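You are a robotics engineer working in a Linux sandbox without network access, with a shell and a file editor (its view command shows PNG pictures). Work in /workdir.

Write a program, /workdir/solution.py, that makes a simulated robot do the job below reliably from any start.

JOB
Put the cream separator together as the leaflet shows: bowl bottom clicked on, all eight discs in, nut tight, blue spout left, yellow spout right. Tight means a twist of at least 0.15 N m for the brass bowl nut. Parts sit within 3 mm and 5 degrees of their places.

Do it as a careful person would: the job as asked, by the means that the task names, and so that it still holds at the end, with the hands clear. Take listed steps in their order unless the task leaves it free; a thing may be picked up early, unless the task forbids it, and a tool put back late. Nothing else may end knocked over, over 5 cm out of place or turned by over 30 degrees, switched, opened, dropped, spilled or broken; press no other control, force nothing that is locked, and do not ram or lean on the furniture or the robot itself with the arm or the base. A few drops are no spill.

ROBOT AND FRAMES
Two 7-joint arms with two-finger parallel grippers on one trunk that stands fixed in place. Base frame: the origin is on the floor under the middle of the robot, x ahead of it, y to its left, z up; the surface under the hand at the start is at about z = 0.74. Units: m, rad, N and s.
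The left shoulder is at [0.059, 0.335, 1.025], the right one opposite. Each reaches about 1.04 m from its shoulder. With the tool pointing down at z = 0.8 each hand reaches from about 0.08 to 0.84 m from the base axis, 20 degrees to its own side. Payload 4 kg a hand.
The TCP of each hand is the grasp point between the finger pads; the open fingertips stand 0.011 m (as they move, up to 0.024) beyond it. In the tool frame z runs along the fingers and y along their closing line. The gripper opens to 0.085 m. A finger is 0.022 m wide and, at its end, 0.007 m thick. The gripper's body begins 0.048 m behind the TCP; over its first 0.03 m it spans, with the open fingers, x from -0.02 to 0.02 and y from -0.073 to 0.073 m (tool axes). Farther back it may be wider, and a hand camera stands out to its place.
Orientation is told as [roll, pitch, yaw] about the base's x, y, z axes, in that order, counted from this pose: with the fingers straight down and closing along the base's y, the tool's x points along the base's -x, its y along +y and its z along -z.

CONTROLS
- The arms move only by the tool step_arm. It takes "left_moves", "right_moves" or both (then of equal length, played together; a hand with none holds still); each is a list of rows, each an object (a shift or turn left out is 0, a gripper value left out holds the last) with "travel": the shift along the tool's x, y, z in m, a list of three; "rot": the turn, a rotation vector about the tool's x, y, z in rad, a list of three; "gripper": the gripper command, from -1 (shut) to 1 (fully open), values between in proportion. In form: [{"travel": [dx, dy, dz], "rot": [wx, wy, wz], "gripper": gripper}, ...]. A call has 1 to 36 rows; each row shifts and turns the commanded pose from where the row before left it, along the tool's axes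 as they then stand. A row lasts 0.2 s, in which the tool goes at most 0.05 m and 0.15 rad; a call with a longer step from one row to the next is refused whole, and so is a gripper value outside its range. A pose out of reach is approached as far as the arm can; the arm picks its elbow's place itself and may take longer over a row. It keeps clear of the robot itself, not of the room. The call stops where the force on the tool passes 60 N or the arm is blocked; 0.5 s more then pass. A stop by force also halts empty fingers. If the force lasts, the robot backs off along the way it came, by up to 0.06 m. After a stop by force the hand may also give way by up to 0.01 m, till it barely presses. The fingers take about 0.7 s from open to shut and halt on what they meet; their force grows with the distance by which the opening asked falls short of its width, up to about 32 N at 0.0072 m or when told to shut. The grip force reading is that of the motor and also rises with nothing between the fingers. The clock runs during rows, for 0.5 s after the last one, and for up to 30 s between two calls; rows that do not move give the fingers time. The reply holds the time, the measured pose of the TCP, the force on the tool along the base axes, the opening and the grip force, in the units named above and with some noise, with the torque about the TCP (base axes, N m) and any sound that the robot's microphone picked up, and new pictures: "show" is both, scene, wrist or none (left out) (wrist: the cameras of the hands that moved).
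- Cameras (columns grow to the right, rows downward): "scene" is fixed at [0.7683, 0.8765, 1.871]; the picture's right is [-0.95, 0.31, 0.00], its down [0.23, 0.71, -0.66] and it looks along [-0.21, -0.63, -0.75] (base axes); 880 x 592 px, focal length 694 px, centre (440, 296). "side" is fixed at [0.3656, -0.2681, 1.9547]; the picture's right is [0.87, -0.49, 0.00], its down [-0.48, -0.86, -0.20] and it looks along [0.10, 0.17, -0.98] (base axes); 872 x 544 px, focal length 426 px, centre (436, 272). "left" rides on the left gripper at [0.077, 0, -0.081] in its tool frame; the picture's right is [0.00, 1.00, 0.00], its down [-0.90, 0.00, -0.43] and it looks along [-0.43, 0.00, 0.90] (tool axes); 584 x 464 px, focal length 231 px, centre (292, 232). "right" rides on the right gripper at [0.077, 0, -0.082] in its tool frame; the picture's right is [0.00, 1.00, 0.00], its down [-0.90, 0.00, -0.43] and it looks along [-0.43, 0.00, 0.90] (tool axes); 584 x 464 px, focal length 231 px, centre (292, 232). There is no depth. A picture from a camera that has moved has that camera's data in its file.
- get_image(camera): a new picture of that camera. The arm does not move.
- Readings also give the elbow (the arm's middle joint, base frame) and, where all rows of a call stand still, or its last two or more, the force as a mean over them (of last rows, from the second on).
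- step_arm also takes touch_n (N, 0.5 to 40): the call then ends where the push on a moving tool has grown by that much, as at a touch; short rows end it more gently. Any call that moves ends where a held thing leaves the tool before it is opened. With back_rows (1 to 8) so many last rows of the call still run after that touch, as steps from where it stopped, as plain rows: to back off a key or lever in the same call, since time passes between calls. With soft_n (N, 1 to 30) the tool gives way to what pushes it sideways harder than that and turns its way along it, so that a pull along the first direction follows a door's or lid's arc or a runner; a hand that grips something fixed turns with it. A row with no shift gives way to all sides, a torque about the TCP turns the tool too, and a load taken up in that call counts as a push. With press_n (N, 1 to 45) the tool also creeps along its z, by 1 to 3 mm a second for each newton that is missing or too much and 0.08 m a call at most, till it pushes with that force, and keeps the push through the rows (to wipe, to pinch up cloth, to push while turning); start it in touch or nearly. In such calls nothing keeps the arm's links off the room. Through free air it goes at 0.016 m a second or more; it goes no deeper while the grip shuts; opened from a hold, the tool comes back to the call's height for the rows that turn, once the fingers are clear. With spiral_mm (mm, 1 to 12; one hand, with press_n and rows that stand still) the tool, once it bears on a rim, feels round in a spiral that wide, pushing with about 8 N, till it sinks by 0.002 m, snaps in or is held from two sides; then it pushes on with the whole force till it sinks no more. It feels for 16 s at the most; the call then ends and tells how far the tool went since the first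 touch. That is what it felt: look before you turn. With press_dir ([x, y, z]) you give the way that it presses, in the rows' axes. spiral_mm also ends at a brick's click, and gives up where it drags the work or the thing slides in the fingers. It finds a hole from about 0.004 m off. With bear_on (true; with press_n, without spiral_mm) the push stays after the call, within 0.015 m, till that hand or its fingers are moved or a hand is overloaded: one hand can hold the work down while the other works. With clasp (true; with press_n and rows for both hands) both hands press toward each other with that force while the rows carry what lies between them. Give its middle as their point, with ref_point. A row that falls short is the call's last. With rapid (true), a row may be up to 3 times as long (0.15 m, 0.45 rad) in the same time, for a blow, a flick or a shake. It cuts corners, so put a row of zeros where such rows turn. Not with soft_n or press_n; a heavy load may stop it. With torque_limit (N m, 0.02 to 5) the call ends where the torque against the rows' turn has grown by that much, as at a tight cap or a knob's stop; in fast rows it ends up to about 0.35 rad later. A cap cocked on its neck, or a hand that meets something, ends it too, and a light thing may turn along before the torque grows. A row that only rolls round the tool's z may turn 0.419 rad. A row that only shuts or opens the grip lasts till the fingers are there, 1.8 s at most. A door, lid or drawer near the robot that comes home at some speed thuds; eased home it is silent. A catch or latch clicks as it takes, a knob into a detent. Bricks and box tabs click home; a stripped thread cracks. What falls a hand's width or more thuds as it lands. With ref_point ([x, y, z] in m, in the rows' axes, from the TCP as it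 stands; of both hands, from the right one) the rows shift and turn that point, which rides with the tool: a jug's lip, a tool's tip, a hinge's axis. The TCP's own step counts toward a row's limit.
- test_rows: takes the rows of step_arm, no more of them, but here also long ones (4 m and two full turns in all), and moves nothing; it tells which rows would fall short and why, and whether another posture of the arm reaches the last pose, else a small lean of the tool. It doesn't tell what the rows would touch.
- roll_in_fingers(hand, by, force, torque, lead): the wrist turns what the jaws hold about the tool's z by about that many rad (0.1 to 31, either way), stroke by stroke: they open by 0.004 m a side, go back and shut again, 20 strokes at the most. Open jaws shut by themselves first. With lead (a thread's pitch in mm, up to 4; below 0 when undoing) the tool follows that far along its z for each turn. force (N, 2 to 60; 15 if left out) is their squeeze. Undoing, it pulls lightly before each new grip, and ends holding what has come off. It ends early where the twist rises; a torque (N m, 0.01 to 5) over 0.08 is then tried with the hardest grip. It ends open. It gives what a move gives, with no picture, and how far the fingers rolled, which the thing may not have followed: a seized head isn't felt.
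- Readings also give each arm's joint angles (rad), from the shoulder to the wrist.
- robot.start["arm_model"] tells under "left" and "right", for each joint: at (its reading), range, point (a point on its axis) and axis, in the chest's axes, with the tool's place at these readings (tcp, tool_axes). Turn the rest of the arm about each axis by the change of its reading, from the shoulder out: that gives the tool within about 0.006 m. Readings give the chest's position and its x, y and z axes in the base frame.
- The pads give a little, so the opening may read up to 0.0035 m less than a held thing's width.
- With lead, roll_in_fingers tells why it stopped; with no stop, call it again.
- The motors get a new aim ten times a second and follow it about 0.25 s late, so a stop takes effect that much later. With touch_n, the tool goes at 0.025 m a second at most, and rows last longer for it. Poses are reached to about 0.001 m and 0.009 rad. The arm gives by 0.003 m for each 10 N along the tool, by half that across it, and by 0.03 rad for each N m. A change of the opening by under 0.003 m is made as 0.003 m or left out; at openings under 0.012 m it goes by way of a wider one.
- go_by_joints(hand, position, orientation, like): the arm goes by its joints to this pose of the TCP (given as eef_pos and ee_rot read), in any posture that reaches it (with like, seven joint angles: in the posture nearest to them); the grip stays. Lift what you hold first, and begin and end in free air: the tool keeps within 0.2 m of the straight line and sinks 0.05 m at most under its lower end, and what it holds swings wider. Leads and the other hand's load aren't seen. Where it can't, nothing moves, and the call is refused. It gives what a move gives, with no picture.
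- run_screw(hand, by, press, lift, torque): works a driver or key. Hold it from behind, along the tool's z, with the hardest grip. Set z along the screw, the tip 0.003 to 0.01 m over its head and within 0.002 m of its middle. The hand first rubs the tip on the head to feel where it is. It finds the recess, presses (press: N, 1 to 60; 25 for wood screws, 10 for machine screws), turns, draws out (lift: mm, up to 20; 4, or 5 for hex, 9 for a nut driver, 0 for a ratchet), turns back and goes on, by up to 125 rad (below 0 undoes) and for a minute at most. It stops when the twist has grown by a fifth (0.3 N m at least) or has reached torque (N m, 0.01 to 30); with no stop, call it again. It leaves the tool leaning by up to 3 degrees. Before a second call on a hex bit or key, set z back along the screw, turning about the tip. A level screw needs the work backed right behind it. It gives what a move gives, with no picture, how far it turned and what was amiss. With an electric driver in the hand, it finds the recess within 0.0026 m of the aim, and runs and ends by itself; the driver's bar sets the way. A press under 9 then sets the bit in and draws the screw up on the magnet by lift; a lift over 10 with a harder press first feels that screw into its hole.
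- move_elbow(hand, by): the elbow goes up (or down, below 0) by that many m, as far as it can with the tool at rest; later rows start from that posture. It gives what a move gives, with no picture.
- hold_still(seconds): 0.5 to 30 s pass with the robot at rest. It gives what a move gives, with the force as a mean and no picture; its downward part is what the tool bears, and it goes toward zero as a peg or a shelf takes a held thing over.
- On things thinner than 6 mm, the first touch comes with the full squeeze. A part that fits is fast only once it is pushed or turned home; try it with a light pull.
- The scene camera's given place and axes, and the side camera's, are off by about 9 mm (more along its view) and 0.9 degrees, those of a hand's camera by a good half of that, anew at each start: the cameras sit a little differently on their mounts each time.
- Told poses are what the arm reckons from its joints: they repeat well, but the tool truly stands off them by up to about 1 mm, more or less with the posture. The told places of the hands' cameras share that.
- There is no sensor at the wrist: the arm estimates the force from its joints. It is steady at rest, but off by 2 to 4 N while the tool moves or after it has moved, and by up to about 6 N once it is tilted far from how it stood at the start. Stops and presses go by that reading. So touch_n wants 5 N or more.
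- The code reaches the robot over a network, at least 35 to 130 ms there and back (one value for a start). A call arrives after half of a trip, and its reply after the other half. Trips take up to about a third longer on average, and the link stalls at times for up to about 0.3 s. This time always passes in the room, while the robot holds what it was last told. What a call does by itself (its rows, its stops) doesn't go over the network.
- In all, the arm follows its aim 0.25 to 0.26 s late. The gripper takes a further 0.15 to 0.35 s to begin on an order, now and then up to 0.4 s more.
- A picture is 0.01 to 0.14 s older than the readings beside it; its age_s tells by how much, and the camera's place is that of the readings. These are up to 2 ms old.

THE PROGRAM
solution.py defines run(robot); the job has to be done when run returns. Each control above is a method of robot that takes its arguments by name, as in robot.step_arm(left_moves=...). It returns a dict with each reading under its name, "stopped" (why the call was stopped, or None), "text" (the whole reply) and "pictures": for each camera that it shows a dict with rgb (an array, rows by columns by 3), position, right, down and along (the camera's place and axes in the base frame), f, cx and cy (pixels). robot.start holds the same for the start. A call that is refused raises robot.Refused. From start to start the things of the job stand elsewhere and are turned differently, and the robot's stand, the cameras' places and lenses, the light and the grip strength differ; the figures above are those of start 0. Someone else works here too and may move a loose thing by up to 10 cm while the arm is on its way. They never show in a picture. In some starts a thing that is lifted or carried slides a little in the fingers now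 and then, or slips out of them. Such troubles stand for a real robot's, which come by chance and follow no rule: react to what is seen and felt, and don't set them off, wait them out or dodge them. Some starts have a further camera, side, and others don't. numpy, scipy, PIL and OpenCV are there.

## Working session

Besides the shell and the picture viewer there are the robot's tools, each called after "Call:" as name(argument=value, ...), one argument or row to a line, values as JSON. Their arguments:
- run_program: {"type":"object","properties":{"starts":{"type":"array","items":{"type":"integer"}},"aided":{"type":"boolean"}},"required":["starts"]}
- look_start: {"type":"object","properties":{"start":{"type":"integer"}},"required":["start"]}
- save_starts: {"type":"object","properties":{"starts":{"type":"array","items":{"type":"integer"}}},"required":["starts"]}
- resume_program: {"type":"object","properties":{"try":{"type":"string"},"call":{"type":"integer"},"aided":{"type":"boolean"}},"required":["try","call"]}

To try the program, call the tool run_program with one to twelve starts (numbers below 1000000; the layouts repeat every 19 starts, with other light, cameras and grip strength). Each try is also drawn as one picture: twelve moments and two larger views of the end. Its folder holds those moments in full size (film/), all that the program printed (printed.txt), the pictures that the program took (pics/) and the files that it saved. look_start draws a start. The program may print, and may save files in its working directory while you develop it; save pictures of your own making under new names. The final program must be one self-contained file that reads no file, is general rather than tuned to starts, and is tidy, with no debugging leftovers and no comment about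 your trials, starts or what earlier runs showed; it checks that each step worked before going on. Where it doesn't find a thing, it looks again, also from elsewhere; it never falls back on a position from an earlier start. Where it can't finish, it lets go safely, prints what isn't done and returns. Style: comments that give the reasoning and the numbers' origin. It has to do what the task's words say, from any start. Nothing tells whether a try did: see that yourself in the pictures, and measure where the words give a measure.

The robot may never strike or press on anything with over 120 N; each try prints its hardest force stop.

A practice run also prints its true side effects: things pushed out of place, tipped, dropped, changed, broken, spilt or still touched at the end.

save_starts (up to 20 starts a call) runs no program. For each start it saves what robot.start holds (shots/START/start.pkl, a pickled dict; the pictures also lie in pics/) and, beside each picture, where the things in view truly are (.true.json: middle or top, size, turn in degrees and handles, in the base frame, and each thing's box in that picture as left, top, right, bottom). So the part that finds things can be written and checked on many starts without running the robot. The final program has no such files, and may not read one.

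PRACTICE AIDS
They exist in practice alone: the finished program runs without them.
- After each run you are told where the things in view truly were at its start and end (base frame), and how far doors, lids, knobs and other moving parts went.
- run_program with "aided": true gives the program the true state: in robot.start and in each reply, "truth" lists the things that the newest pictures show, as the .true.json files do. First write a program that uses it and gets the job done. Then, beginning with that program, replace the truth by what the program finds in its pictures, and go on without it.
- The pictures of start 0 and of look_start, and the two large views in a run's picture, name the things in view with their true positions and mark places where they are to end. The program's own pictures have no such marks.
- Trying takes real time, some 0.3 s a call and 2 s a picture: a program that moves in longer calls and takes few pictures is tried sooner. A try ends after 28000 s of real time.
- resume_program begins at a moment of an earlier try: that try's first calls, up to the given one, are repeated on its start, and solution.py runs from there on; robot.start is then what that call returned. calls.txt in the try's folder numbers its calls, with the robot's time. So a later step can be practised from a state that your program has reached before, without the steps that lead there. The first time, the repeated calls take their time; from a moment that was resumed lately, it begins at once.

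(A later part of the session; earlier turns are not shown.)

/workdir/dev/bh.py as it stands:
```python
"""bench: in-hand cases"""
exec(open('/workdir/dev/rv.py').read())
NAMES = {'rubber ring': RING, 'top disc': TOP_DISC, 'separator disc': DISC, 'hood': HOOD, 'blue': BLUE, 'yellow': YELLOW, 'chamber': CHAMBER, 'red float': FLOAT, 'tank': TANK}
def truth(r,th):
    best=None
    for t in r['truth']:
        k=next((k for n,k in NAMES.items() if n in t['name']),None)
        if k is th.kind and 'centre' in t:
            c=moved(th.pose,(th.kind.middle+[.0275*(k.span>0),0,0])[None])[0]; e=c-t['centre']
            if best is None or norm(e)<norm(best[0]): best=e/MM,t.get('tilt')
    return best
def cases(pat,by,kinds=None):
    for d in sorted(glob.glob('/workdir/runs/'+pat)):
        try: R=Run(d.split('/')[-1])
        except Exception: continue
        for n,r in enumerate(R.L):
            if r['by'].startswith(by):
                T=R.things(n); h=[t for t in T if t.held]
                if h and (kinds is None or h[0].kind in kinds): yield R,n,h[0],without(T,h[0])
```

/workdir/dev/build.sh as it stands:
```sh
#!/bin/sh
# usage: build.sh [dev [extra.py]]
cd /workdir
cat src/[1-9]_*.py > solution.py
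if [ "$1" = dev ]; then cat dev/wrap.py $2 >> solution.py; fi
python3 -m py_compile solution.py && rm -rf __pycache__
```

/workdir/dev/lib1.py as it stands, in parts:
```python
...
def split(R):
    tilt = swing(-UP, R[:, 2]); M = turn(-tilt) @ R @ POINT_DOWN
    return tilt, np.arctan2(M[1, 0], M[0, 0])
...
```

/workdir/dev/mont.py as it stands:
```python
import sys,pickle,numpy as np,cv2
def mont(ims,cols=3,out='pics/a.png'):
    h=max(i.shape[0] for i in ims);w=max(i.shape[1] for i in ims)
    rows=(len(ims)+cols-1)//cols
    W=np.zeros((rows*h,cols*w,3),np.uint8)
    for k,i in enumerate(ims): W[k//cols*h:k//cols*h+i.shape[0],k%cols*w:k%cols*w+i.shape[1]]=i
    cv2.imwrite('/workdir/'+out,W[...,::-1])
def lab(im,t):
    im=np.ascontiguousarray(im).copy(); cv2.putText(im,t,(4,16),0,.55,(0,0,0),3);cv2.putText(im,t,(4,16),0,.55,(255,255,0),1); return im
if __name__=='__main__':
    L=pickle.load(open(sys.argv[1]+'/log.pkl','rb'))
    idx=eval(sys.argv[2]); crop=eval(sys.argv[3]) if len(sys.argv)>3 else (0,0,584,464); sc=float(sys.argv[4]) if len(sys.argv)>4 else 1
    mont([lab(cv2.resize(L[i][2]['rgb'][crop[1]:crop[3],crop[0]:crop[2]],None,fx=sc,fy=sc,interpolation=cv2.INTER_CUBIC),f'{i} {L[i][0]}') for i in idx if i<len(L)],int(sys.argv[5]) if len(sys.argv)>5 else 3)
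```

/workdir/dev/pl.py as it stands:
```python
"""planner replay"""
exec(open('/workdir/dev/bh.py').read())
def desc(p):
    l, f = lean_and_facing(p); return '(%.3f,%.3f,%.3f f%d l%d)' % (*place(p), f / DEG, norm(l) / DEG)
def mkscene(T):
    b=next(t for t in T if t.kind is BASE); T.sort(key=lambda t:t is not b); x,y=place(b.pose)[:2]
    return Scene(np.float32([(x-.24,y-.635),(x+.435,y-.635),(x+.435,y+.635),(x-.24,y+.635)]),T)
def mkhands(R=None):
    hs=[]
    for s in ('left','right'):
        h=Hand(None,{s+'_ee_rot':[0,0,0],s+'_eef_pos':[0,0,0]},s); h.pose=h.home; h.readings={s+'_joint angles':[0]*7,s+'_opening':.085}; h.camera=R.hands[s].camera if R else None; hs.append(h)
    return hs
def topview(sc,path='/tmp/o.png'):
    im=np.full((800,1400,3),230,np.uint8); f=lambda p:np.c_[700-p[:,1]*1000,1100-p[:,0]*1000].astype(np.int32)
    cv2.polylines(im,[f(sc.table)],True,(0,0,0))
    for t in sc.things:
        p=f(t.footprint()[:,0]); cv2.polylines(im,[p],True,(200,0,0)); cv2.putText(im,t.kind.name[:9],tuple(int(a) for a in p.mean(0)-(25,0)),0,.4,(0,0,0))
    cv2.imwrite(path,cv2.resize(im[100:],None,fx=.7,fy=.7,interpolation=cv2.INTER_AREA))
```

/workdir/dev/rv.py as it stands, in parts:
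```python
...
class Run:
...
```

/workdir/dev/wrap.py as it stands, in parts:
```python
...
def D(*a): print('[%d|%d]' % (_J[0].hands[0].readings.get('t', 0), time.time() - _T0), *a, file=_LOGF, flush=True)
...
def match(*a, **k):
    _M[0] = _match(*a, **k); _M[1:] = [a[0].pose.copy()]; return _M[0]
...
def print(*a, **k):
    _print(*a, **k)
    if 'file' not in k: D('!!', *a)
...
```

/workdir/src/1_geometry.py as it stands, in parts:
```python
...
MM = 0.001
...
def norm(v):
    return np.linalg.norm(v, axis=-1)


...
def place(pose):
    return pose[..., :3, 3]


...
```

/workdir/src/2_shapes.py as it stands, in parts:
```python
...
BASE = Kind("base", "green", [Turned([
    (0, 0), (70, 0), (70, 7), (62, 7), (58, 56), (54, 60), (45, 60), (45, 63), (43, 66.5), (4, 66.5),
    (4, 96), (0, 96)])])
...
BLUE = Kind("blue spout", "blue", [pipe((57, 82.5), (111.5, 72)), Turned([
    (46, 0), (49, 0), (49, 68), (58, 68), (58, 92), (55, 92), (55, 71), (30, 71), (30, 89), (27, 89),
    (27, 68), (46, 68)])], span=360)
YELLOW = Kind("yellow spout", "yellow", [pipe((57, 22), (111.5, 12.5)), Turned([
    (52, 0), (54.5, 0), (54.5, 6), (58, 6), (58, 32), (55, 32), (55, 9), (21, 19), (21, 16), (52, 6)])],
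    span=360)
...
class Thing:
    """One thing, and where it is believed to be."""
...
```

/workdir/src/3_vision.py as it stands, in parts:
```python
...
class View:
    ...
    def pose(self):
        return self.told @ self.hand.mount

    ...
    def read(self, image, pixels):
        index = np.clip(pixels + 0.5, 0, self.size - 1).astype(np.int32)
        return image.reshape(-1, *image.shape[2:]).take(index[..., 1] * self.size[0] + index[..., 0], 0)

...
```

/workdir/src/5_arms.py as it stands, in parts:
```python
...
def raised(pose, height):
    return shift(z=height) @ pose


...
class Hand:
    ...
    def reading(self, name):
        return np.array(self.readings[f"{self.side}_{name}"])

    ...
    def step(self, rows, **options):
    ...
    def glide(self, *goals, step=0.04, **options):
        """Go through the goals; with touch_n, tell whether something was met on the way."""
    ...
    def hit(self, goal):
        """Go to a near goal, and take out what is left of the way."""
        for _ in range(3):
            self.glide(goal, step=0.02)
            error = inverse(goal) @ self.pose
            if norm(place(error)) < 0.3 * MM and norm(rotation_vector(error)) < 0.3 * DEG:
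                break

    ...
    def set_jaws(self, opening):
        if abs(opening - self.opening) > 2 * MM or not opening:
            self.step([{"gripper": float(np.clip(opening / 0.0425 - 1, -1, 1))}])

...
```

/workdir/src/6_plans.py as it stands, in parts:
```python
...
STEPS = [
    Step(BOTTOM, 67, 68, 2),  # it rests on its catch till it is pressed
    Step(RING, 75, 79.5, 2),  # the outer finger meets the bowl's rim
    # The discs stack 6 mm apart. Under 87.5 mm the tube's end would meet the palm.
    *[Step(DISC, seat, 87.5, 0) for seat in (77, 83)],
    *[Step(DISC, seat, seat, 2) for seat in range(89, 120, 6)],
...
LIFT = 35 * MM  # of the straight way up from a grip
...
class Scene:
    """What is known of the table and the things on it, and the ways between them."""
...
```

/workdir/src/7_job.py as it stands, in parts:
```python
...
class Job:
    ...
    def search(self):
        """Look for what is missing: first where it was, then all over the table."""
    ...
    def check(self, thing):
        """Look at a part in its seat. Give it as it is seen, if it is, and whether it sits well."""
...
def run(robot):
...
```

```bash
cd /workdir; cat > dev/yaw.py <<'E'
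"""true yaw and tilt of the spouts over time: yaw.py run..."""
exec(open('/workdir/dev/rv.py').read())
for g in sys.argv[1:]:
  for d in sorted(glob.glob('/workdir/runs/'+g)):
    try: R=Run(d.split('/')[-1])
    except Exception: continue
    for key,kind in (('blue',BLUE),('yellow',YELLOW)):
        s=[];last=None
        for n,r in enumerate(R.L):
            if not any(x[0]==kind.name and (x[2] or x[3]) for x in r['things']): continue
            for t in r['truth']:
                if key in t['name'] and 'centre' in t and t['centre'][2]>.84 and not r['by'].startswith('take'):
                    v=(round(t['yaw']),t.get('tilt'))
                    if v!=last:
                        held=[x[0] for x in r['things'] if x[3]]; fit=[x[0] for x in r['things'] if x[2]]
                        s.append('%s/%s@%d:%s%s'%(*v,n,r['by'][:5],('H-'+held[0][-4:]) if held else ''))
                    last=v
        if s: print(d.split('/')[-1][4:],key,' '.join(s))
E
python3 dev/yaw.py '025*' '024*'; sed -n '/YELLOW/,$p' runs/025_start74/dev.txt | cut -c1-170
```

```text
start64 blue -90/0@117:aim<iH-pout -89/0@133:aim<iH-pout
start64 yellow -90/0@124:aim<iH-pout -89/6@126:look_ -89/1@133:aim<iH-pout -89/0@134:inserH-pout -90/0@135:look_ -91/0@143:look_ -90/0@167:inserH-tank
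start66 blue -91/0@117:aim<iH-pout
start66 yellow -90/0@124:aim<iH-pout -89/0@126:look_
start69 blue -91/1@113:aim<iH-pout -90/0@114:inserH-pout -91/0@122:look_
start69 yellow -91/0@120:aim<iH-pout -90/1@121:inserH-pout -88/0@122:look_ -89/0@136:inserH-loat
start70 blue -91/0@118:aim<iH-pout
start70 yellow -90/0@126:aim<iH-pout -89/0@127:inserH-pout
start71 blue -90/0@120:aim<iH-pout -92/0@129:look_ -93/0@137:look_
start71 yellow -90/0@127:aim<iH-pout -87/0@129:look_ -91/0@135:aim<iH-pout
start72 blue -90/0@114:aim<iH-pout
start72 yellow -92/0@121:aim<iH-pout -93/0@123:look_
start74 blue -89/0@115:aim<iH-pout -93/0@124:look_ -91/0@140:look_ -92/0@161:inserH-tank
start74 yellow -90/1@122:aim<iH-pout -77/0@124:look_ -90/0@131:aim<iH-pout -91/1@139:inserH-mber -95/0@140:look_ -96/0@162:aim<iH-tank
start78 blue -90/0@121:aim<iH-pout -89/0@130:look_ -91/0@139:look_ -89/0@153:look_
start78 yellow -89/0@128:aim<iH-pout -90/0@129:inserH-pout -85/0@130:look_ -90/0@137:aim<iH-pout -92/0@139:look_ -86/0@153:look_
start49 blue -90/0@123:aim<iH-pout
start53 blue -90/0@145:aim<iH-pout
start53 yellow -91/1@152:aim<iH-pout -90/0@153:inserH-pout
start54 blue -90/0@122:aim<iH-pout -89/0@124:look_ -91/0@131:look_
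start54 yellow -91/0@129:aim<iH-pout -94/0@131:look_ -90/0@138:aim<iH-pout -91/0@139:inserH-pout
start56 blue -92/0@130:aim<iH-pout
start56 yellow -89/0@137:aim<iH-pout -90/0@138:inserH-pout -89/0@152:inserH-loat
start57 blue -91/0@127:aim<iH-pout -90/0@128:inserH-pout -89/0@136:look_
start57 yellow -90/0@134:aim<iH-pout -91/0@136:look_ -92/0@149:inserH-loat
start59 blue -90/0@119:aim<iH-pout
start59 yellow -90/0@126:aim<iH-pout -92/0@128:look_ -91/0@135:look_ -92/0@143:look_ -91/0@150:look_
[878|2024] YELLOW SPOUT right c0.1 (0.561,-0.430,0.781 f-70 l0) (0.482,0.019,0.927 f90 l0)  seat
[880|2027]   inspect v119 0.83 err [-0.7 -0.7 -0. ] tilt 0.0/0 
[892|2040]   fingers 0.77 v121 err [-0.8 -0.1  0.1] tilt 0.7/0 op 4.2 chg [-0.  -0.2  0.5] 0.6
[892|2041]   held right c0.0 (0.561,-0.431,0.816 f-70 l0) (0.482,0.018,0.928 f89 l0)  seat
[898|2048]   fingers 0.72 v122 err [ 0.6 -1.2 -0.6] tilt 0.5/1 op 4.2 chg [0.  0.  0.2] 0.1
[898|2048]   host 0.70 moved [1.4 0.1] at [539.5  18.8]
[905|2060]   lower  [ -0.    0.7 146. ] [-1.2 -1.6  0.4]
[905|2061]   fingers 0.78 v123 err [ 1.4 -0.5 -0. ] tilt 0.4/1 op 4.2 chg [-0. -0. -0.] 0.0
[911|2069]   host 0.63 moved [ 0.1 -0. ] at [539.7  18.6]
[911|2069]   check1 0.15 v124 off [-0.9 -0.4 -0.6] axis [-0.9 -0.4] tilt 0.4 turn 0 seat err [-4.3 -0.9  0. ] tilt 0.0/0
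[915|2073]   host 0.70 moved [-0.3 -0.3] at [539.3  18.3]
[915|2074]   check2 0.87 v125 off [-0.5 -0.2 -0.6] axis [-0.5 -0.2] tilt 0.2 turn 12 seat err [-4.7 -1.2  0. ] tilt 0.0/0
[920|2079]   host 0.71 moved [-0.5  0.2] at [538.9  18.5]
[920|2079]   check3 0.88 v126 off [ 0.  -0.4 -0.3] axis [ 0.  -0.4] tilt 0.2 turn 12 seat err [-5.1 -1.  -0. ] tilt 0.0/0
[928|2088] YELLOW SPOUT left c0.0 (0.504,-0.027,0.927 f-37 l0) (0.496,-0.018,0.927 f-49 l0)  seat
[935|2095]   inspect v128 0.80 err [ 0.3 -0.9 -0.6] tilt 0.1/0 PROPPED
[947|2112]   fingers 0.70 v130 err [ 0.2 -0.2 -0.5] tilt 0.7/0 op 3.4 chg [-0.5  0.5  0. ] 0.5
[947|2113]   held left c0.0 (0.504,-0.027,0.972 f-36 l0) (0.496,-0.017,0.927 f-50 l0)  seat
[950|2116]   fingers 0.74 v131 err [-0.2 -1.3 -0.1] tilt 0.2/0 op 3.4 chg [ 0.  -0.   0.1] 0.1
[950|2117]   host 0.70 moved [-1.3  0.1] at [537.5  18.8]
[957|2126]   lower  [ -0.3   0.1 145.9] [-1.1 -1.3 -0.3]
[957|2127]   fingers 0.75 v132 err [-0. -1. -0.] tilt 0.3/0 op 3.4 chg [-0.  0. -0.] 0.1
[962|2134]   host 0.67 moved [ 0.5 -0.3] at [538.1  18.3]
[962|2135]   check1 0.80 v133 off [-1.3 -0.1 -0.3] axis [-1.3 -0.1] tilt 0.3 turn 0 seat err [ 1.1 -1.2 -0. ] tilt 0.0/0
[966|2138]   host 0.71 moved [0.1 0.6] at [538.3  18.9]
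[966|2139]   check2 0.82 v134 off [-1.5 -0.5 -0.6] axis [-1.5 -0.5] tilt 0.2 turn 0 seat err [ 1.3 -0.6 -0. ] tilt 0.0/0
[970|2142] FLOAT CHAMBER right c0.2 (0.710,-0.153,0.788 f75 l0) (0.497,0.058,0.960 f45 l0)  seat
[974|2146]   inspect v135 0.85 err [ 0.8 -0.8  0. ] tilt 0.0/0 
[984|2160]   fingers 0.77 v137 err [ 0.6 -0.4 -0.1] tilt 0.6/0 op 3.4 chg [ 0.5 -0.4  0.6] 0.7
[984|2161]   held right c0.0 (0.711,-0.153,0.823 f74 l0) (0.488,0.046,0.961 f59 l0)  seat
[989|2167]   fingers 0.75 v138 err [ 1.  -0.8  0.1] tilt 0.8/1 op 3.4 chg [-0.1  0.1  0. ] 0.3
[989|2167]   host 0.79 moved [0.9 0.2] at [537.7  18.6]
[997|2179]   lower  [  0.2  -0.1 172.3] [-0.9 -0.2  1.1]
[997|2180]   fingers 0.75 v139 err [ 1.  -0.8 -0.4] tilt 0.3/1 op 3.4 chg [ 0. -0. -0.] 0.2
[1002|2188]   check1 0.84 v140 off [-0.5 -0.7 -0.2] axis [-0.5 -0.7] tilt 0.3  seat err [0.7 0.6 0. ] tilt 0.0/0
[1005|2192]   check2 0.85 v141 off [-0.5 -0.8 -0.4] axis [-0.5 -0.8] tilt 0.3  seat err [0.7 0.6 0. ] tilt 0.0/0
[1005|2194] FLOAT right c0.6 (0.591,-0.126,0.780 f0 l15) (0.538,0.018,0.964 f-45 l15)  seat
[1010|2197]   inspect v142 0.65 err [ 0.5 -1.3  0.5] tilt 0.0/0 
[1022|2211]      ['stopped in row 4 (right hand): the held thing left the tool; the commanded pose is now the measured one']
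[1022|2211] !! float: stopped in row 4 (right hand): the held thing left the tool; the commanded pose is now the measured one
[1034|2222]   FOUND [('float', array([ 593.8, -108.5,  750.5]), 180, False)]
[1034|2233]   NOWAY
[1034|2233] !! float: no way is found to pick up the float
[1051|2248]   FOUND [('float', array([ 594.8, -107.9,  750.5]), 180, False)]
[1051|2258]   NOWAY
[1051|2258] !! float: no way is found to pick up the float
[1065|2271]   FOUND [('float', array([ 593.9, -107.9,  750.5]), 0, False)]
[1065|2274] FLOAT right c0.6 (0.594,-0.108,0.780 f0 l15) (0.538,0.018,0.964 f-45 l15)  seat
[1070|2277]   inspect v150 0.68 err [ 0.9 -0.6  0.5] tilt 0.0/0 
[1081|2291]   fingers 0.68 v152 err [ 1.9 -0.9  0.4] tilt 0.3/0 op 15.6 chg [-0.1  0.2  0.4] 0.4
[1081|2292]   held right c0.6 (0.595,-0.108,0.815 f0 l15) (0.538,0.018,0.965 f-45 l14)  seat
[1086|2299]   fingers 0.72 v153 err [ 1.4 -1.9  0.3] tilt 0.1/0 op 15.6 chg [-0.  -0.   0.1] 0.1
[1086|2299]   host 0.80 moved [-0.3 -0.6] at [537.4  17.9]
[1092|2307]   lower  [  0.2  -0.  184.6] [-0.9 -0.8  3.1]
[1092|2308]   fingers 0.65 v154 err [ 1.1 -1.1  0.4] tilt 0.6/0 op 15.6 chg [ 0.2 -0.1 -0.1] 0.5
[1097|2316]   check1 0.77 v155 off [0.5 0.5 1.2] axis [0.3 0.2] tilt 1.1  seat err [ 0.3 -1.3 -0. ] tilt 0.0/0
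[1100|2320]   check2 0.81 v156 off [0.5 0.6 1.1] axis [0.4 0.4] tilt 2.1  seat err [ 0.3 -1.3 -0. ] tilt 0.0/0
[1100|2321] TANK right c0.0 (0.721,-0.284,0.809 f29 l4) (0.477,0.052,1.015 f59 l4)  seat
[1104|2324]   inspect v157 0.75 err [ 0.5 -0.1 -0.2] tilt 0.0/0 
[1114|2337]   fingers 0.78 v159 err [-0.2 -1.5  0. ] tilt 0.8/1 op 1.5 chg [-2.9 -0.2 -0.8] 0.7
[1114|2339]   held right c0.0 (0.722,-0.283,0.844 f30 l4) (0.479,0.055,1.015 f59 l3)  seat
[1119|2345]   fingers 0.78 v160 err [ 0.9 -0.9  0.2] tilt 0.1/0 op 1.5 chg [-0.1 -0.1 -0.2] 0.1
[1119|2345]   host 0.86 moved [0.3 1.2] at [537.7  19.2]
[1126|2358]   lower TOUCH [ -0.4   1.7 210.8] [-1.  -0.5 -2.4]
[1127|2364]   lower  [  0.    1.7 210.5] [-1.9 -0.3  3.7]
[1128|2369]   lower  [  0.9   0.2 209.1] [-2.5 -0.9  7. ]
[1128|2371]   fingers 0.74 v161 err [ 0.4 -1.1 -0.4] tilt 4.1/4 op 1.5 chg [ 1.1  0.5 -0.7] 3.8
[1128|2371] !! tank: the tank isn't seen to have reached its seat
[1133|2384]   held right c0.0 (0.481,0.056,1.036 f60 l4) (0.473,0.041,1.017 f74 l3)  seat
[1136|2388]   fingers 0.66 v162 err [ 0.6 -0.2  0.4] tilt 1.0/1 op 1.5 chg [ 0.3 -0.5  0.2] 0.8
[1136|2388]   host 0.85 moved [1.5 0.4] at [539.3  19.5]
[1141|2400]   lower  [  0.6   0.2 207.8] [-1.7 -1.9  4.5]
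[1141|2401]   fingers 0.79 v163 err [ 0.4 -0.2  0.4] tilt 1.9/2 op 1.1 chg [-0.3 -0.2  0.2] 2.0
[1147|2411]   check1 0.79 v164 off [-0.5 -0.3 -0.1] axis [-0.7 -0.5] tilt 0.1  seat err [ 1.1  0.3 -0.2] tilt 0.0/0
[1151|2415]   check2 0.82 v165 off [-0.4 -0.5 -0. ] axis [-0.6 -0.7] tilt 0.1  seat err [ 1.1  0.3 -0.2] tilt 0.0/0
[1156|2420] PLUG left c0.3 (0.691,0.027,0.827 f-75 l14) (0.535,0.021,1.042 f-14 l14)  seat
[1166|2429]   inspect v167 0.68 no truth 
[1179|2443]   fingers 0.55 v169 no truth op 22.0 chg [-0.1  0.2 -0.1] 0.3
[1179|2445]   held left c0.3 (0.691,0.027,0.862 f-75 l15) (0.536,0.021,1.042 f-29 l14)  seat
[1186|2453]   fingers 0.55 v170 no truth op 22.0 chg [-0.1  0.  -0.1] 0.0
[1186|2453]   host 0.74 moved [-0.7 -0.4] at [538.5  19.2]
[1194|2468]   lower  [  0.   0. 215.] [-0.6 -0.6  0.7]
[1194|2469]   fingers 0.40 v171 no truth op 22.0 chg [0.3 0.2 0.1] 0.4
[1198|2480]   check1 0.48 v172 off [0.1 0.  0.4] axis [ 0.  -0.2] tilt 0.1  seat no truth
[1202|2484]   check2 0.59 v173 off [-0.4  0.2  0.3] axis [-0.5 -0. ] tilt 0.2  seat no truth
[1202|2484] !! The separator is put together.
[1206|2487] END peak MB 226 cpu 114
```

```bash
cd /workdir; awk '$2>896 && $2<913' runs/025_start74/calls.txt; cat dev/x_short.py; cat dev/x_disc.py | head -30; awk '/YELLOW/{f=1} f' runs/025_start64/dev.txt | head -14 | cut -c1-150
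```

```text
536 898.1 s step_arm
537 898.1 s get_image
538 900.7 s step_arm
539 901.6 s step_arm
540 904.2 s step_arm
541 905.9 s step_arm
542 906.0 s get_image
543 907.7 s step_arm
544 909.4 s step_arm
545 909.5 s test_rows
546 911.0 s step_arm
547 911.1 s get_image
548 911.7 s test_rows
_ALL=list(STEPS)
del STEPS[4:]
_sv=Job.survey
def sv(s):
    global STEPS
    keep=STEPS; STEPS=_ALL; _sv(s); STEPS=keep
Job.survey=sv

def assemble(self):
    self.take_stock(self.survey())
    discs = [t for t in self.scene.things if t.kind is DISC]
    for number, thing in enumerate(discs[:6]):
        hand = min(self.hands, key=lambda h: norm(thing.middle - h.shoulder))
        lean = (0, 0, 9)[number % 3]
        try:
            facing = np.arctan2(*(thing.middle - hand.shoulder)[1::-1])
            def tool(h): return posture(place(thing.pose) + h * MM * UP, facing, lean * DEG) @ shift(z=-finger_reach(25.6 * MM))
            self.inspect(hand, thing, tool(22))
            hand.set_jaws(0.04)
            self.go(hand, raised(tool(22), LIFT)); hand.hit(raised(tool(22), LIFT))
            out = []
            for h in (26.5, 25.5, 24.5, 23.5, 22.5, 21.5, 20.5):
                hand.hit(tool(h)); hand.set_jaws(0)
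                out.append('%.1f:%.1f/%.0f' % (h + (place(hand.measured) - place(tool(h)))[2] / MM, hand.opening / MM, hand.reading('wrist_force')[2]))
                hand.set_jaws(0.04)
            D(hand.side, lean, *out)
            hand.hit(tool(24)); hand.set_jaws(0.029); out = []
            for h in (23, 22, 21, 20, 19):
                hand.step([{'travel': (inverse(hand.pose) @ raised(hand.pose, -MM))[:3, 3].tolist()}, {}, {}, {}])
                out.append('%.1f/%.1f' % ((place(hand.measured) - place(tool(0)))[2] / MM, hand.reading('wrist_force')[2]))
            D('     press op %.1f' % (hand.opening / MM), *out)
            hand.set_jaws(0); D('     shut %.1f' % (hand.opening / MM)); hand.set_jaws(0.04)
            hand.glide(raised(tool(22), LIFT))
        except Trouble as e: D('trouble', e); hand.set_jaws(0.04); hand.glide(raised(hand.pose, LIFT))
Job.assemble = assemble
[885|2001] YELLOW SPOUT right c0.4 (0.451,-0.481,0.781 f61 l0) (0.494,-0.067,0.927 f-49 l0)  seat
[887|2004]   inspect v121 0.79 err [ 1.6 -0.3 -0. ] tilt 0.0/0 
[897|2014]   fingers 0.72 v123 err [ 1.6 -0.1 -0.1] tilt 1.1/0 op 3.6 chg [0.4 0.9 0.5] 0.8
[897|2015]   held right c0.2 (0.451,-0.481,0.816 f62 l0) (0.494,-0.066,0.928 f-50 l0)  seat
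[904|2026]   fingers 0.75 v124 err [ 0.7 -0.3 -0.1] tilt 0.1/0 op 3.6 chg [0.1 0.  0.1] 0.1
[904|2026]   host 0.72 moved [ 0.6 -0.2] at [538.6 -30.8]
[911|2037]   lower  [ -0.2   0.4 146.1] [-2.4 -1.4 -3. ]
[911|2038]   fingers 0.75 v125 err [ 0.4 -0.8  0. ] tilt 0.3/0 op 3.6 chg [-0.   0.  -0.1] 0.2
[916|2044]   host 0.64 moved [0.7 0.1] at [539.3 -30.7]
[916|2045]   check1 0.77 v126 off [0.6 2.5 1.7] axis [0.3 2.1] tilt 5.5 turn 1 seat err [ 0.  -2.6 -1. ] tilt 0.0/6
[920|2049]   host 0.70 moved [-0.2  0.1] at [539.1 -30.6]
[920|2049]   check2 0.81 v127 off [1.  2.2 0.5] axis [0.7 1.9] tilt 6.1 turn 0 seat err [-0.2 -2.4 -1. ] tilt 0.0/6
[925|2054]   host 0.71 moved [-0.2 -0. ] at [538.9 -30.6]
[925|2054]   check3 0.82 v128 off [ 0.9  2.1 -0.2] axis [0.6 1.7] tilt 5.0 turn 1 seat err [-0.4 -2.4 -1. ] tilt 0.0/6
```

```bash
cd /workdir; cat > dev/x_rel.py <<'E'

def run(robot):
    job = Job(robot); hand = job.hands[1]
    def tr():
        r = robot.get_image(camera='right'); out = []
        for key in ('yellow', 'blue'):
            t = next((t for t in r.get('truth', []) if key in t['name']), None)
            out.append('-' if t is None else '%d/%s' % (t['yaw'], t.get('tilt')))
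        return ' '.join(out)
    def jaws(o): hand.step([{'gripper': float(o / 0.0425 - 1)}]); return '[op %.1f f %.0f]' % (hand.opening / MM, hand.reading('finger_force'))
    tool = hand.pose.copy(); t0 = hand.readings['t']
    for n in range(24):
        m = n % 4; out = [m, 'held op %.1f' % (hand.opening / MM), hand.reading('wrist_force'), tr()]
        t0 = hand.readings['t']
        if m == 0: out += [jaws(.0125)]
        if m == 1: out += [jaws(.020)]
        if m == 2:
            hand.step([{'gripper': float(o * MM / 0.0425 - 1)} for o in (1, 2, 3, 4, 5, 6, 7, 8, 9, 10, 11, 12, 13)]); out += ['[op %.1f]' % (hand.opening / MM)]
        if m == 3:
            hand.glide(raised(tool, -1 * MM)); out += [jaws(.0125)]
        out += ['%.1fs' % (hand.readings['t'] - t0), tr()]
        hand.glide(raised(hand.pose, 8 * MM), raised(hand.pose, LIFT), step=0.012); out += ['up', tr()]
        D(*out)
        hand.set_jaws(.016); hand.hit(raised(tool, 10 * MM)); hand.hit(tool); hand.set_jaws(0)
        hand.glide(raised(tool, 3 * MM)); hand.glide(tool, step=2 * MM)
E
dev/build.sh dev dev/x_rel.py
```

```text
(no output)
```

Call:
resume_program(
  try="025_start74",
  call=542,
  aided=true,
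)

```text
start 74: the program ran to its end; ended at 1181 s after 290 calls; force stops 0; side effects: sep cream is still touched; picture: runs/026_start74/film.png
truly, at the start (base frame, m): red rubber ring middle [0.647, 0.453, 0.742], turned 141.0 degrees; separator disc middle [0.334, 0.099, 0.753], turned 87.0 degrees; separator disc middle [0.346, 0.186, 0.753], turned -102.0 degrees; separator disc middle [0.352, 0.32, 0.753], turned 77.0 degrees; separator disc middle [0.414, 0.548, 0.753], turned -176.0 degrees; separator disc middle [0.446, 0.124, 0.753], turned 15.0 degrees; separator disc middle [0.454, 0.237, 0.753], turned -85.0 degrees; separator disc middle [0.44, 0.325, 0.753], turned -86.0 degrees; separator disc middle [0.411, 0.449, 0.753], turned 139.0 degrees; white top disc middle [0.647, 0.303, 0.758], turned 126.0 degrees; separator bowl hood middle [0.544, 0.275, 0.784], turned -90.0 degrees; blue skim spout middle [0.429, -0.161, 0.786], turned -86.0 degrees; yellow cream spout middle [0.499, -0.423, 0.756], turned 110.0 degrees; white float chamber middle [0.765, -0.167, 0.76], turned -77.0 degrees; red float middle [0.591, -0.125, 0.75], turned 17.0 degrees; steel milk tank middle [0.756, -0.343, 0.773], turned 112.0 degrees
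truly, at the end (base frame, m): red rubber ring middle [0.538, 0.019, 0.817], turned 99.0 degrees; separator disc middle [0.538, 0.02, 0.836], turned 90.0 degrees; separator disc middle [0.539, 0.019, 0.848], turned -103.0 degrees; separator disc middle [0.538, 0.02, 0.859], turned 16.0 degrees; separator disc middle [0.538, 0.02, 0.871], turned 123.0 degrees; separator disc middle [0.538, 0.02, 0.83], turned -38.0 degrees; separator disc middle [0.538, 0.02, 0.842], turned -145.0 degrees; separator disc middle [0.538, 0.019, 0.853], turned -143.0 degrees; separator disc middle [0.538, 0.02, 0.865], turned 79.0 degrees; white top disc middle [0.538, 0.019, 0.882], turned 66.0 degrees; separator bowl hood middle [0.539, 0.02, 0.864], turned -150.0 degrees; blue skim spout middle [0.535, 0.048, 0.846], turned -84.0 degrees; yellow cream spout middle [0.544, -0.005, 0.902], turned -79.0 degrees; white float chamber middle [0.765, -0.167, 0.76], turned -77.0 degrees; red float middle [0.591, -0.125, 0.75], turned 17.0 degrees; steel milk tank middle [0.756, -0.343, 0.773], turned 112.0 degrees
```

```bash
cd /workdir; cut -c1-170 runs/026_start74/dev.txt
```

```text
[909|1635] 0 held op 4.2 [-1.2 -1.6  1. ] -90/1 -89/0 [op 12.9 f 0] 1.2s -85/0 -88/0 up -85/0 -88/0
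[919|1657] 1 held op 3.4 [ 0.  -0.9  0.7] -84/0 -88/0 [op 20.1 f 0] 1.2s -84/0 -88/0 up -84/0 -88/0
[932|1678] 2 held op 3.4 [-0.5  0.2 -1.5] -84/0 -88/0 [op 14.1] 4.5s -84/0 -88/0 up -84/0 -88/0
[942|1696] 3 held op 3.4 [-1.2 -1.4 -0.4] -84/0 -88/0 [op 12.9 f 0] 2.1s -84/0 -88/0 up -84/0 -88/0
[951|1711] 0 held op 3.4 [ 0.2 -0.2  0.7] -84/0 -88/0 [op 12.9 f 0] 1.2s -84/0 -88/0 up -84/0 -88/0
[961|1724] 1 held op 3.4 [-0.2  0.9  2.1] -84/0 -88/0 [op 20.1 f 0] 1.2s -85/0 -88/0 up -85/0 -88/0
[977|1740] 2 held op 3.4 [0.2 0.8 0.5] -85/0 -88/0 [op 12.9] 4.5s -85/0 -88/0 up -85/0 -88/0
[988|1758] 3 held op 3.4 [-0.2 -1.8 -0.5] -85/0 -88/0 [op 12.9 f 0] 2.2s -85/0 -88/0 up -85/0 -88/0
[999|1780] 0 held op 3.4 [-1.4 -1.  -1.4] -84/0 -88/0 [op 12.9 f 0] 1.5s -85/0 -88/0 up -85/0 -88/0
[1009|1803] 1 held op 3.4 [-0.5 -1.  -0.4] -85/0 -88/0 [op 20.1 f 0] 1.2s -85/0 -88/0 up -85/0 -88/0
[1023|1829] 2 held op 3.4 [-0.2  0.4  0.1] -84/0 -88/0 [op 12.9] 4.5s -85/0 -88/0 up -85/0 -88/0
[1036|1858] 3 held op 3.4 [ 0.  -0.8  1.5] -84/0 -88/0 [op 12.9 f 0] 2.2s -84/0 -88/0 up -84/0 -88/0
[1046|1884] 0 held op 3.4 [-3.  -1.6 -0.8] -85/1 -88/0 [op 12.9 f 0] 1.7s -85/0 -88/0 up -85/0 -88/0
[1058|1902] 1 held op 3.4 [-1.4 -1.7  1.1] -85/0 -88/0 [op 20.1 f 0] 1.4s -85/0 -88/0 up -85/0 -88/0
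[1072|1926] 2 held op 3.4 [-0.2 -0.8  1.4] -85/0 -88/0 [op 13.3] 4.5s -85/0 -88/0 up -85/0 -88/0
[1082|1952] 3 held op 4.2 [-0.9 -0.5  1.2] -86/0 -88/0 [op 12.9 f 0] 2.2s -86/0 -88/0 up -86/0 -88/0
[1092|1972] 0 held op 4.2 [ 0.7  0.6 -1.7] -86/0 -88/0 [op 12.9 f 0] 1.2s -86/0 -88/0 up -86/0 -88/0
[1104|1994] 1 held op 4.2 [-1.5  0.9 -0.2] -85/0 -84/0 [op 20.1 f 0] 1.2s -82/0 -84/0 up -82/0 -84/0
[1118|2020] 2 held op 2.3 [ 1.5 -1.1  1.9] -79/0 -84/0 [op 11.0] 3.8s -79/0 -84/0 up -79/0 -84/0
[1129|2043] 3 held op 2.3 [-1.   1.1 -0.1] -79/0 -84/0 [op 12.9 f 0] 2.2s -79/0 -84/0 up -79/0 -84/0
[1139|2066] 0 held op 2.3 [ 0.5 -0.2  0.2] -79/0 -84/0 [op 12.9 f 0] 1.1s -79/0 -84/0 up -79/0 -84/0
[1150|2085] 1 held op 2.3 [-1.3  0.1  0.9] -79/0 -84/0 [op 20.1 f 0] 1.2s -79/0 -84/0 up -79/0 -84/0
[1162|2108] 2 held op 2.3 [-0.3 -1.6 -1.4] -79/0 -84/0 [op 12.2] 3.2s -79/0 -84/0 up -79/0 -84/0
[1174|2133] 3 held op 2.3 [-1.3 -0.9 -0.6] -79/0 -84/0 [op 12.9 f 0] 2.1s -79/0 -84/0 up -79/0 -84/0
```

```bash
cd /workdir; cat > dev/low.py <<'E'
"""true height and tilt of ring, first disc and top disc over time"""
exec(open('/workdir/dev/rv.py').read())
for g in sys.argv[1:]:
  for d in sorted(glob.glob('/workdir/runs/'+g)):
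    try: R=Run(d.split('/')[-1]); b=next(place(t[1])[:2] for r in R.L for t in r['things'] if t[0]=='base')
    except Exception: continue
    out=''
    for key,lo,hi in (('ring',.8,.83),('separator disc',.825,.8345),('top disc',.875,.89),('hood',.86,.872)):
        s=[];last=None
        for n,r in enumerate(R.L):
            for t in r['truth']:
                if key in t['name'] and 'centre' in t and lo<t['centre'][2]<hi and norm(b-t['centre'][:2])<.006 and r['by'].startswith('look_at'):
                    v=(round(t['centre'][2]*1000)-800,t.get('tilt'))
                    if v!=last: s.append('%s/%s@%d'%(*v,sum(x[2] for x in r['things'])-1))
                    last=v
        out+=' | %s %s'%(key[:4],' '.join(s))
    print(d.split('/')[-1][4:],out)
E
python3 dev/low.py '025*' '024*'; python3 - <<'E'
import json,glob
f=sorted(glob.glob('/workdir/shots/*/pics/*scene.true.json'))[0]; print(open(f).read()[:900])
E
```

```text
start64  | ring 21/5@2 17/0@2 18/0@12 | sepa 31/4@3 30/0@5 | top  82/0@11 | hood 65/1@12 64/1@13
start66  | ring 17/0@2 | sepa 31/5@3 | top  84/5@11 | hood 64/0@12
start67  | ring 17/0@2 | sepa 30/0@3 | top   | hood 
start69  | ring 17/0@2 | sepa 31/5@3 31/4@6 31/5@8 | top  84/5@11 | hood 64/0@12
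start70  | ring 21/5@2 17/0@2 18/0@12 | sepa 30/0@3 | top  82/0@11 | hood 65/2@12 64/1@13
start71  | ring 17/0@2 18/0@12 | sepa 30/0@3 | top  82/0@11 | hood 65/2@12 65/1@13
start72  | ring 17/0@2 | sepa 30/0@3 | top  82/0@11 | hood 64/0@12
start74  | ring 17/0@2 18/0@12 17/0@13 | sepa 30/0@3 | top  82/0@11 | hood 64/0@12
start76  | ring 17/0@2 | sepa 30/0@3 | top   | hood 
start78  | ring 17/0@2 18/0@12 17/0@13 | sepa 30/0@3 | top  82/0@11 | hood 64/0@12
start49  | ring 17/0@2 | sepa 30/0@3 | top  82/0@11 | hood 64/0@12
start53  | ring 21/5@2 17/0@2 18/0@13 | sepa 32/7@3 31/5@3 31/6@4 31/5@5 31/6@9 | top  84/5@11 | hood 64/1@12
start54  | ring 21/6@2 17/0@2 18/0@12 | sepa 31/5@3 31/4@12 | top  84/5@11 84/4@12 | hood 65/1@12 64/1@13
start56  | ring 17/0@2 18/0@12 17/0@13 | sepa 30/0@3 | top  82/0@11 | hood 64/0@12
start57  | ring 17/0@2 | sepa 30/0@3 | top  82/0@11 | hood 64/0@12
start59  | ring 17/0@2 18/0@12 17/0@13 | sepa 30/0@3 | top  82/0@11 | hood 64/0@12
{"time_s": 0.0, "things": [{"name": "red rubber ring", "centre": [0.745, 0.288, 0.742], "size": [0.074, 0.074, 0.005], "yaw": -81.0, "tilt": 0, "foot_top_z": [0.74, 0.745], "box": [325, 463, 368, 503]}, {"name": "separator disc", "centre": [0.444, -0.046, 0.753], "size": [0.063, 0.061, 0.026], "yaw": 99.0, "tilt": 0, "foot_top_z": [0.74, 0.766], "box": [432, 295, 461, 316]}, {"name": "separator disc", "centre": [0.454, 0.143, 0.753], "size": [0.063, 0.061, 0.026], "yaw": -173.0, "tilt": 0, "foot_top_z": [0.74, 0.766], "box": [457, 362, 488, 388]}, {"name": "separator disc", "centre": [0.426, 0.234, 0.753], "size": [0.063, 0.061, 0.026], "yaw": -94.0, "tilt": 0, "foot_top_z": [0.74, 0.766], "box": [487, 395, 519, 422]}, {"name": "separator disc", "centre": [0.494, 0.368, 0.753], "size": [0.063, 0.061, 0.026], "yaw":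 121.0, "tilt": 0, "foot_top_z": [0.74, 0.766], "box": [479, 465, 514, 497
```

```bash
cd /workdir; for r in 025_start66 025_start69 024_start53 024_start54 025_start64; do echo == $r; awk '/^\[[0-9|]*\] DISC/{n++} n>=1&&n<=3' runs/$r/dev.txt | grep -E 'check|NUDGE|lower|fingers' | awk '/lower|check|NUDGE/' | cut -c1-130 | head -9; done; python3 - <<'E'
import glob,re,numpy as np
A=[]
for d in sorted(glob.glob('/workdir/runs/02[45]*')):
    try: L=open(d+'/dev.txt').read().split('\n')
    except: continue
    cur=None
    for l in L:
        m=re.match(r'\[\d+\|\d+\] ([A-Z][A-Z ]+) (left|right)',l)
        if m: cur=m.group(1)
        m=re.search(r'check([23]) ([\d.]+) v\d+ off \[(.*?)\].* tilt ([\d.]+) .*seat (err .* tilt [\d.]+/(\d+)|no truth)',l)
        if m: A.append((cur,float(m.group(4)),int(m.group(6) or -1),float(m.group(3).split()[2])))
for k in dict.fromkeys(a[0] for a in A):
    for lo,hi in ((-1,1),(2,3),(4,90)):
        t=np.array([(a[1],a[3]) for a in A if a[0]==k and lo<=a[2]<=hi])
        if len(t): print(k,(lo,hi),len(t),'tilt',np.percentile(t[:,0],[0,10,50,90,98,100]).round(1),'dz',np.percentile(t[:,1],[0,50,100]).round(1))
E
```

```text
== 025_start66
[240|343]   lower  [ 0.2 -0.1 87.3] [-1.5 -1.7  0.8]
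[246|352]   check1 0.62 v36 off [ 0.   0.3 -0.1] axis [0.  0.3] tilt 3.5  seat err [-0.3  0.2 -1. ] tilt 0.0/5
[250|358]   check2 0.69 v37 off [ 0.   0.2 -0. ] axis [0.  0.2] tilt 3.9  seat err [-0.3  0.2 -1. ] tilt 0.0/5
[283|416]   lower  [ 0.2  0.2 87.4] [-0.6 -0.7  0.7]
[288|427]   check1 0.66 v43 off [-0.2  0.   0.8] axis [-0.2  0. ] tilt 2.1  seat err [ 0.2 -0.6 -1. ] tilt 0.0/5
[293|433]   check2 0.77 v44 off [0.  0.5 1.1] axis [0.  0.5] tilt 4.1  seat err [ 0.2 -0.6 -1. ] tilt 0.0/5
== 025_start69
[257|349]   lower  [ 0.2  0.3 87.5] [-0.1  0.2  1.1]
[263|358]   check1 0.67 v35 off [0.5 0.1 0.2] axis [0.5 0.1] tilt 2.4  seat err [ 0.6  0.2 -1. ] tilt 0.0/5
[267|364]   check2 0.72 v36 off [0.4 0.1 0. ] axis [0.4 0.1] tilt 3.4  seat err [ 0.6  0.2 -1. ] tilt 0.0/5
[295|423]   lower  [ 0.   0.  87.5] [-0.7  0.2 -0.1]
[301|433]   check1 0.63 v42 off [ 1.3 -0.3  0.4] axis [ 1.3 -0.3] tilt 3.6  seat err [-0.5  1.1 -1. ] tilt 0.0/5
[305|439]   check2 0.70 v43 off [ 1.4 -0.4  0.3] axis [ 1.4 -0.4] tilt 3.6  seat err [-0.5  1.1 -1. ] tilt 0.0/5
[342|509]   lower  [-0.4 -0.  90.5] [0.7 0.7 5.2]
[347|523]   check1 0.67 v50 off [ 1.  -0.8  0.9] axis [ 1.  -0.8] tilt 3.3  seat err [-0.5  1.3 -1. ] tilt 0.0/5
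[351|530]   check2 0.72 v51 off [ 1.1 -0.9  0.6] axis [ 1.1 -0.9] tilt 3.5  seat err [-0.5  1.3 -1. ] tilt 0.0/5
== 024_start53
[426|1092]   lower TOUCH [  0.1  -0.1 130.9] [-0.1 -1.5 -1.4]
[429|1097]   lower TOUCH [  0.5   0.6 111.9] [-0.2 -2.1 -2.1]
[433|1106]   lower  [-0.3 -0.1 88.7] [ 2.3 -0.2  2.4]
[439|1115]   check1 0.65 v57 off [1.  0.9 0.1] tilt 6.3  seat err [-0.9  0.4 -2. ] tilt 0.0/7
[445|1121]   check2 0.73 v58 off [1.1 0.8 1.2] tilt 6.2  seat err [-0.9  0.4 -2. ] tilt 0.0/7
[452|1128]   check3 0.73 v59 off [1.1 0.6 1.2] tilt 6.3  seat err [-0.9  0.4 -2. ] tilt 0.0/7
[467|1147]   NUDGE
[469|1151]   check1 0.56 v60 off [-0.6  0.2 -0.3] tilt 2.9  seat err [ 0.1  0.4 -1. ] tilt 0.0/5
[474|1157]   check2 0.65 v61 off [-0.  -0.1 -0. ] tilt 4.5  seat err [ 0.1  0.4 -1. ] tilt 0.0/5
== 024_start54
[287|978]   lower  [ 0.2 -0.2 87.4] [2.5 0.  1.6]
[294|986]   check1 0.65 v39 off [0.3 0.1 0.4] tilt 1.8  seat err [-0.5 -0.3 -1. ] tilt 0.0/5
[299|990]   check2 0.65 v40 off [0.6 0.2 0.6] tilt 2.9  seat err [-0.5 -0.3 -1. ] tilt 0.0/5
[335|1030]   lower  [ 0.2  0.3 87.4] [-0.8 -0.8 -0.5]
[342|1038]   check1 0.70 v46 off [0.8 0.3 0.7] tilt 3.2  seat err [-1.1  0.1 -1. ] tilt 0.0/5
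[347|1042]   check2 0.72 v47 off [0.7 0.2 0.8] tilt 3.7  seat err [-1.1  0.1 -1. ] tilt 0.0/5
[382|1087]   lower  [ 0.3 -0.3 90.9] [-1.5 -0.9  7.7]
[389|1098]   check1 0.63 v53 off [ 0.9 -0.3  1. ] tilt 2.5  seat err [-0.7  0.4 -1. ] tilt 0.0/5
[394|1103]   check2 0.69 v54 off [ 0.8 -0.5  0.9] tilt 3.6  seat err [-0.7  0.4 -1. ] tilt 0.0/5
== 025_start64
[264|392]   lower  [-0.   0.  87.3] [0.3 0.8 2.5]
[270|404]   check1 0.64 v39 off [0.3 0.  0.3] axis [0.3 0. ] tilt 3.0  seat err [ 0.  -0.6 -1. ] tilt 0.0/4
[274|412]   check2 0.62 v40 off [0.5 0.  0.6] axis [0.5 0. ] tilt 3.0  seat err [ 0.  -0.6 -1. ] tilt 0.0/4
[305|479]   lower  [-0.5  0.3 87.2] [-0.9  1.3  0.4]
[310|491]   check1 0.67 v46 off [ 0.5 -0.   0.5] axis [ 0.5 -0. ] tilt 2.8  seat err [ 0.5 -0.1 -1. ] tilt 0.0/4
[314|499]   check2 0.73 v47 off [0.5 0.  0.8] axis [0.5 0. ] tilt 3.3  seat err [ 0.5 -0.1 -1. ] tilt 0.0/4
[348|583]   lower TOUCH [-0.1  0.6 89.3] [-1.2 -0.5  2.3]
[354|600]   check1 0.63 v54 off [ 0.1 -0.   0.8] axis [ 0.1 -0. ] tilt 0.6  seat err [ 0.4 -0.8  0. ] tilt 0.0/0
[358|612]   check2 0.68 v55 off [0.2 0.4 0.5] axis [0.2 0.4] tilt 0.5  seat err [ 0.4 -0.8  0. ] tilt 0.0/0
BOWL BOTTOM (-1, 1) 18 tilt [0.  0.  0.1 0.5 0.6 0.6] dz [-1.3  0.4  4.3]
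RUBBER RING (-1, 1) 17 tilt [0.2 0.3 0.5 1.  1.8 2.1] dz [0.5 1.4 3.3]
RUBBER RING (4, 90) 8 tilt [1.9 2.1 3.3 5.6 6.3 6.5] dz [2.3 2.8 5. ]
DISC (-1, 1) 92 tilt [0.  0.2 0.4 0.8 1.  1. ] dz [-1.   0.   1.2]
DISC (4, 90) 38 tilt [2.  2.7 3.6 5.  6.2 6.3] dz [0.  0.8 1.8]
TOP DISC (-1, 1) 10 tilt [0.2 0.3 0.7 0.9 1.  1. ] dz [-0.7 -0.2  0.8]
TOP DISC (4, 90) 4 tilt [3.4 3.4 3.6 3.8 3.9 3.9] dz [-0.7  0.4  1. ]
HOOD (-1, 1) 12 tilt [0.2 0.2 0.4 0.9 1.1 1.1] dz [-2.2 -1.2 -0.4]
HOOD (2, 3) 2 tilt [0.8 0.8 0.9 1.  1.  1. ] dz [-1.  -0.2  0.5]
NUT (-1, 1) 14 tilt [0.3 0.5 1.  1.7 6.7 8.4] dz [-1.7 -0.8 -0.1]
BLUE SPOUT (-1, 1) 14 tilt [0.  0.  0.2 0.3 0.4 0.5] dz [-1.2 -0.4  0. ]
YELLOW SPOUT (-1, 1) 22 tilt [0.2 0.2 0.4 0.6 0.7 0.7] dz [-1.4 -0.7  0. ]
YELLOW SPOUT (4, 90) 2 tilt [5.  5.1 5.6 6.  6.1 6.1] dz [-0.2  0.2  0.5]
FLOAT CHAMBER (-1, 1) 13 tilt [0.1 0.2 0.3 0.6 0.8 0.8] dz [-1.1 -0.4 -0.1]
FLOAT (-1, 1) 15 tilt [0.6 0.7 1.4 2.1 2.3 2.4] dz [-0.2  1.5  2.9]
TANK (-1, 1) 13 tilt [0.  0.1 0.2 0.3 0.4 0.4] dz [-1.2 -0.4  0.7]
PLUG (-1, 1) 12 tilt [0.2 0.3 0.5 0.8 2.1 2.5] dz [-1.7 -0.   1.3]
```

```bash
cd /workdir; grep -h -A3 'NUDGE' runs/02[23]*/dev.txt | cut -c1-140 | grep -v RUBBER | head -30; cat > dev/state.py <<'E'
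"""state.py run view -> dev/x_state.py (the job's belief at that view) and the call number of that picture"""
exec(open('/workdir/dev/pl.py').read())
import base64
run,n=sys.argv[1],int(sys.argv[2]); R=Run(run); r=R.L[n]
blob=dict(things=r['things'],mounts={s:(h.mount,h.camera) for s,h in R.hands.items()},side=r['side'])
calls=[l.split()[0] for l in open(R.dir+'/calls.txt') if 'get_image' in l]
open('/workdir/dev/x_state.py','w').write('''
import base64
_B = pickle.loads(base64.b64decode(%r))
_KINDS = {k.name: k for k in list(globals().values()) if isinstance(k, Kind)}
def restore(job):
    T = [Thing(_KINDS[n], p, f) for n, p, f, h in _B['things']]
    b = next(t for t in T if t.kind is BASE); T.sort(key=lambda t: (t is not b, not t.fitted, t.pose[2, 3])); x, y = place(b.pose)[:2]
    job.scene = Scene(np.float32([(x - .24, y - .635), (x + .435, y - .635), (x + .435, y + .635), (x - .24, y + .635)]), T)
    for h in job.hands: h.mount, h.camera = _B['mounts'][h.side]; h.heard = 'snap'
    job.to_do = STEPS[sum(t.fitted for t in T) - 1:]; job.tight = True
    return next(h for h in job.hands if h.side == _B['side'])
''' % base64.b64encode(pickle.dumps(blob)).decode())
print('call',calls[n],r['by'],r['side'],[t[0] for t in r['things'] if t[2]][-2:],'held',[t[0] for t in r['things'] if t[3]])
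E
python3 dev/state.py 025_start66 37
```

```text
[216|406]   NUDGE
[217|411]   check1 0.86 v26 off [-0.3 -0.3  1.7] tilt 0.3  seat err [0.2 0.6 0.5] tilt 0.0/0
[221|424]   check2 0.90 v27 off [ 0.1 -0.   0.9] tilt 0.9  seat err [0.2 0.6 0.5] tilt 0.0/0
[221|426] DISC right c0.4 (0.463,0.039,0.785 f15 l0) (0.538,-0.080,0.872 f0 l0) seat
--
[219|372]   NUDGE
[221|376]   check1 0.85 v31 off [-0.1 -0.4  1.4] tilt 0.2  seat err [-0.1  1.   0.5] tilt 0.0/0
[225|383]   check2 0.89 v32 off [ 0.1 -0.3  1.1] tilt 0.3  seat err [-0.1  1.   0.5] tilt 0.0/0
[225|385] DISC right c0.3 (0.474,0.017,0.785 f15 l0) (0.588,-0.080,0.872 f0 l0) seat
call 145 look_at<look_round right ['base', 'bowl bottom'] held []
```

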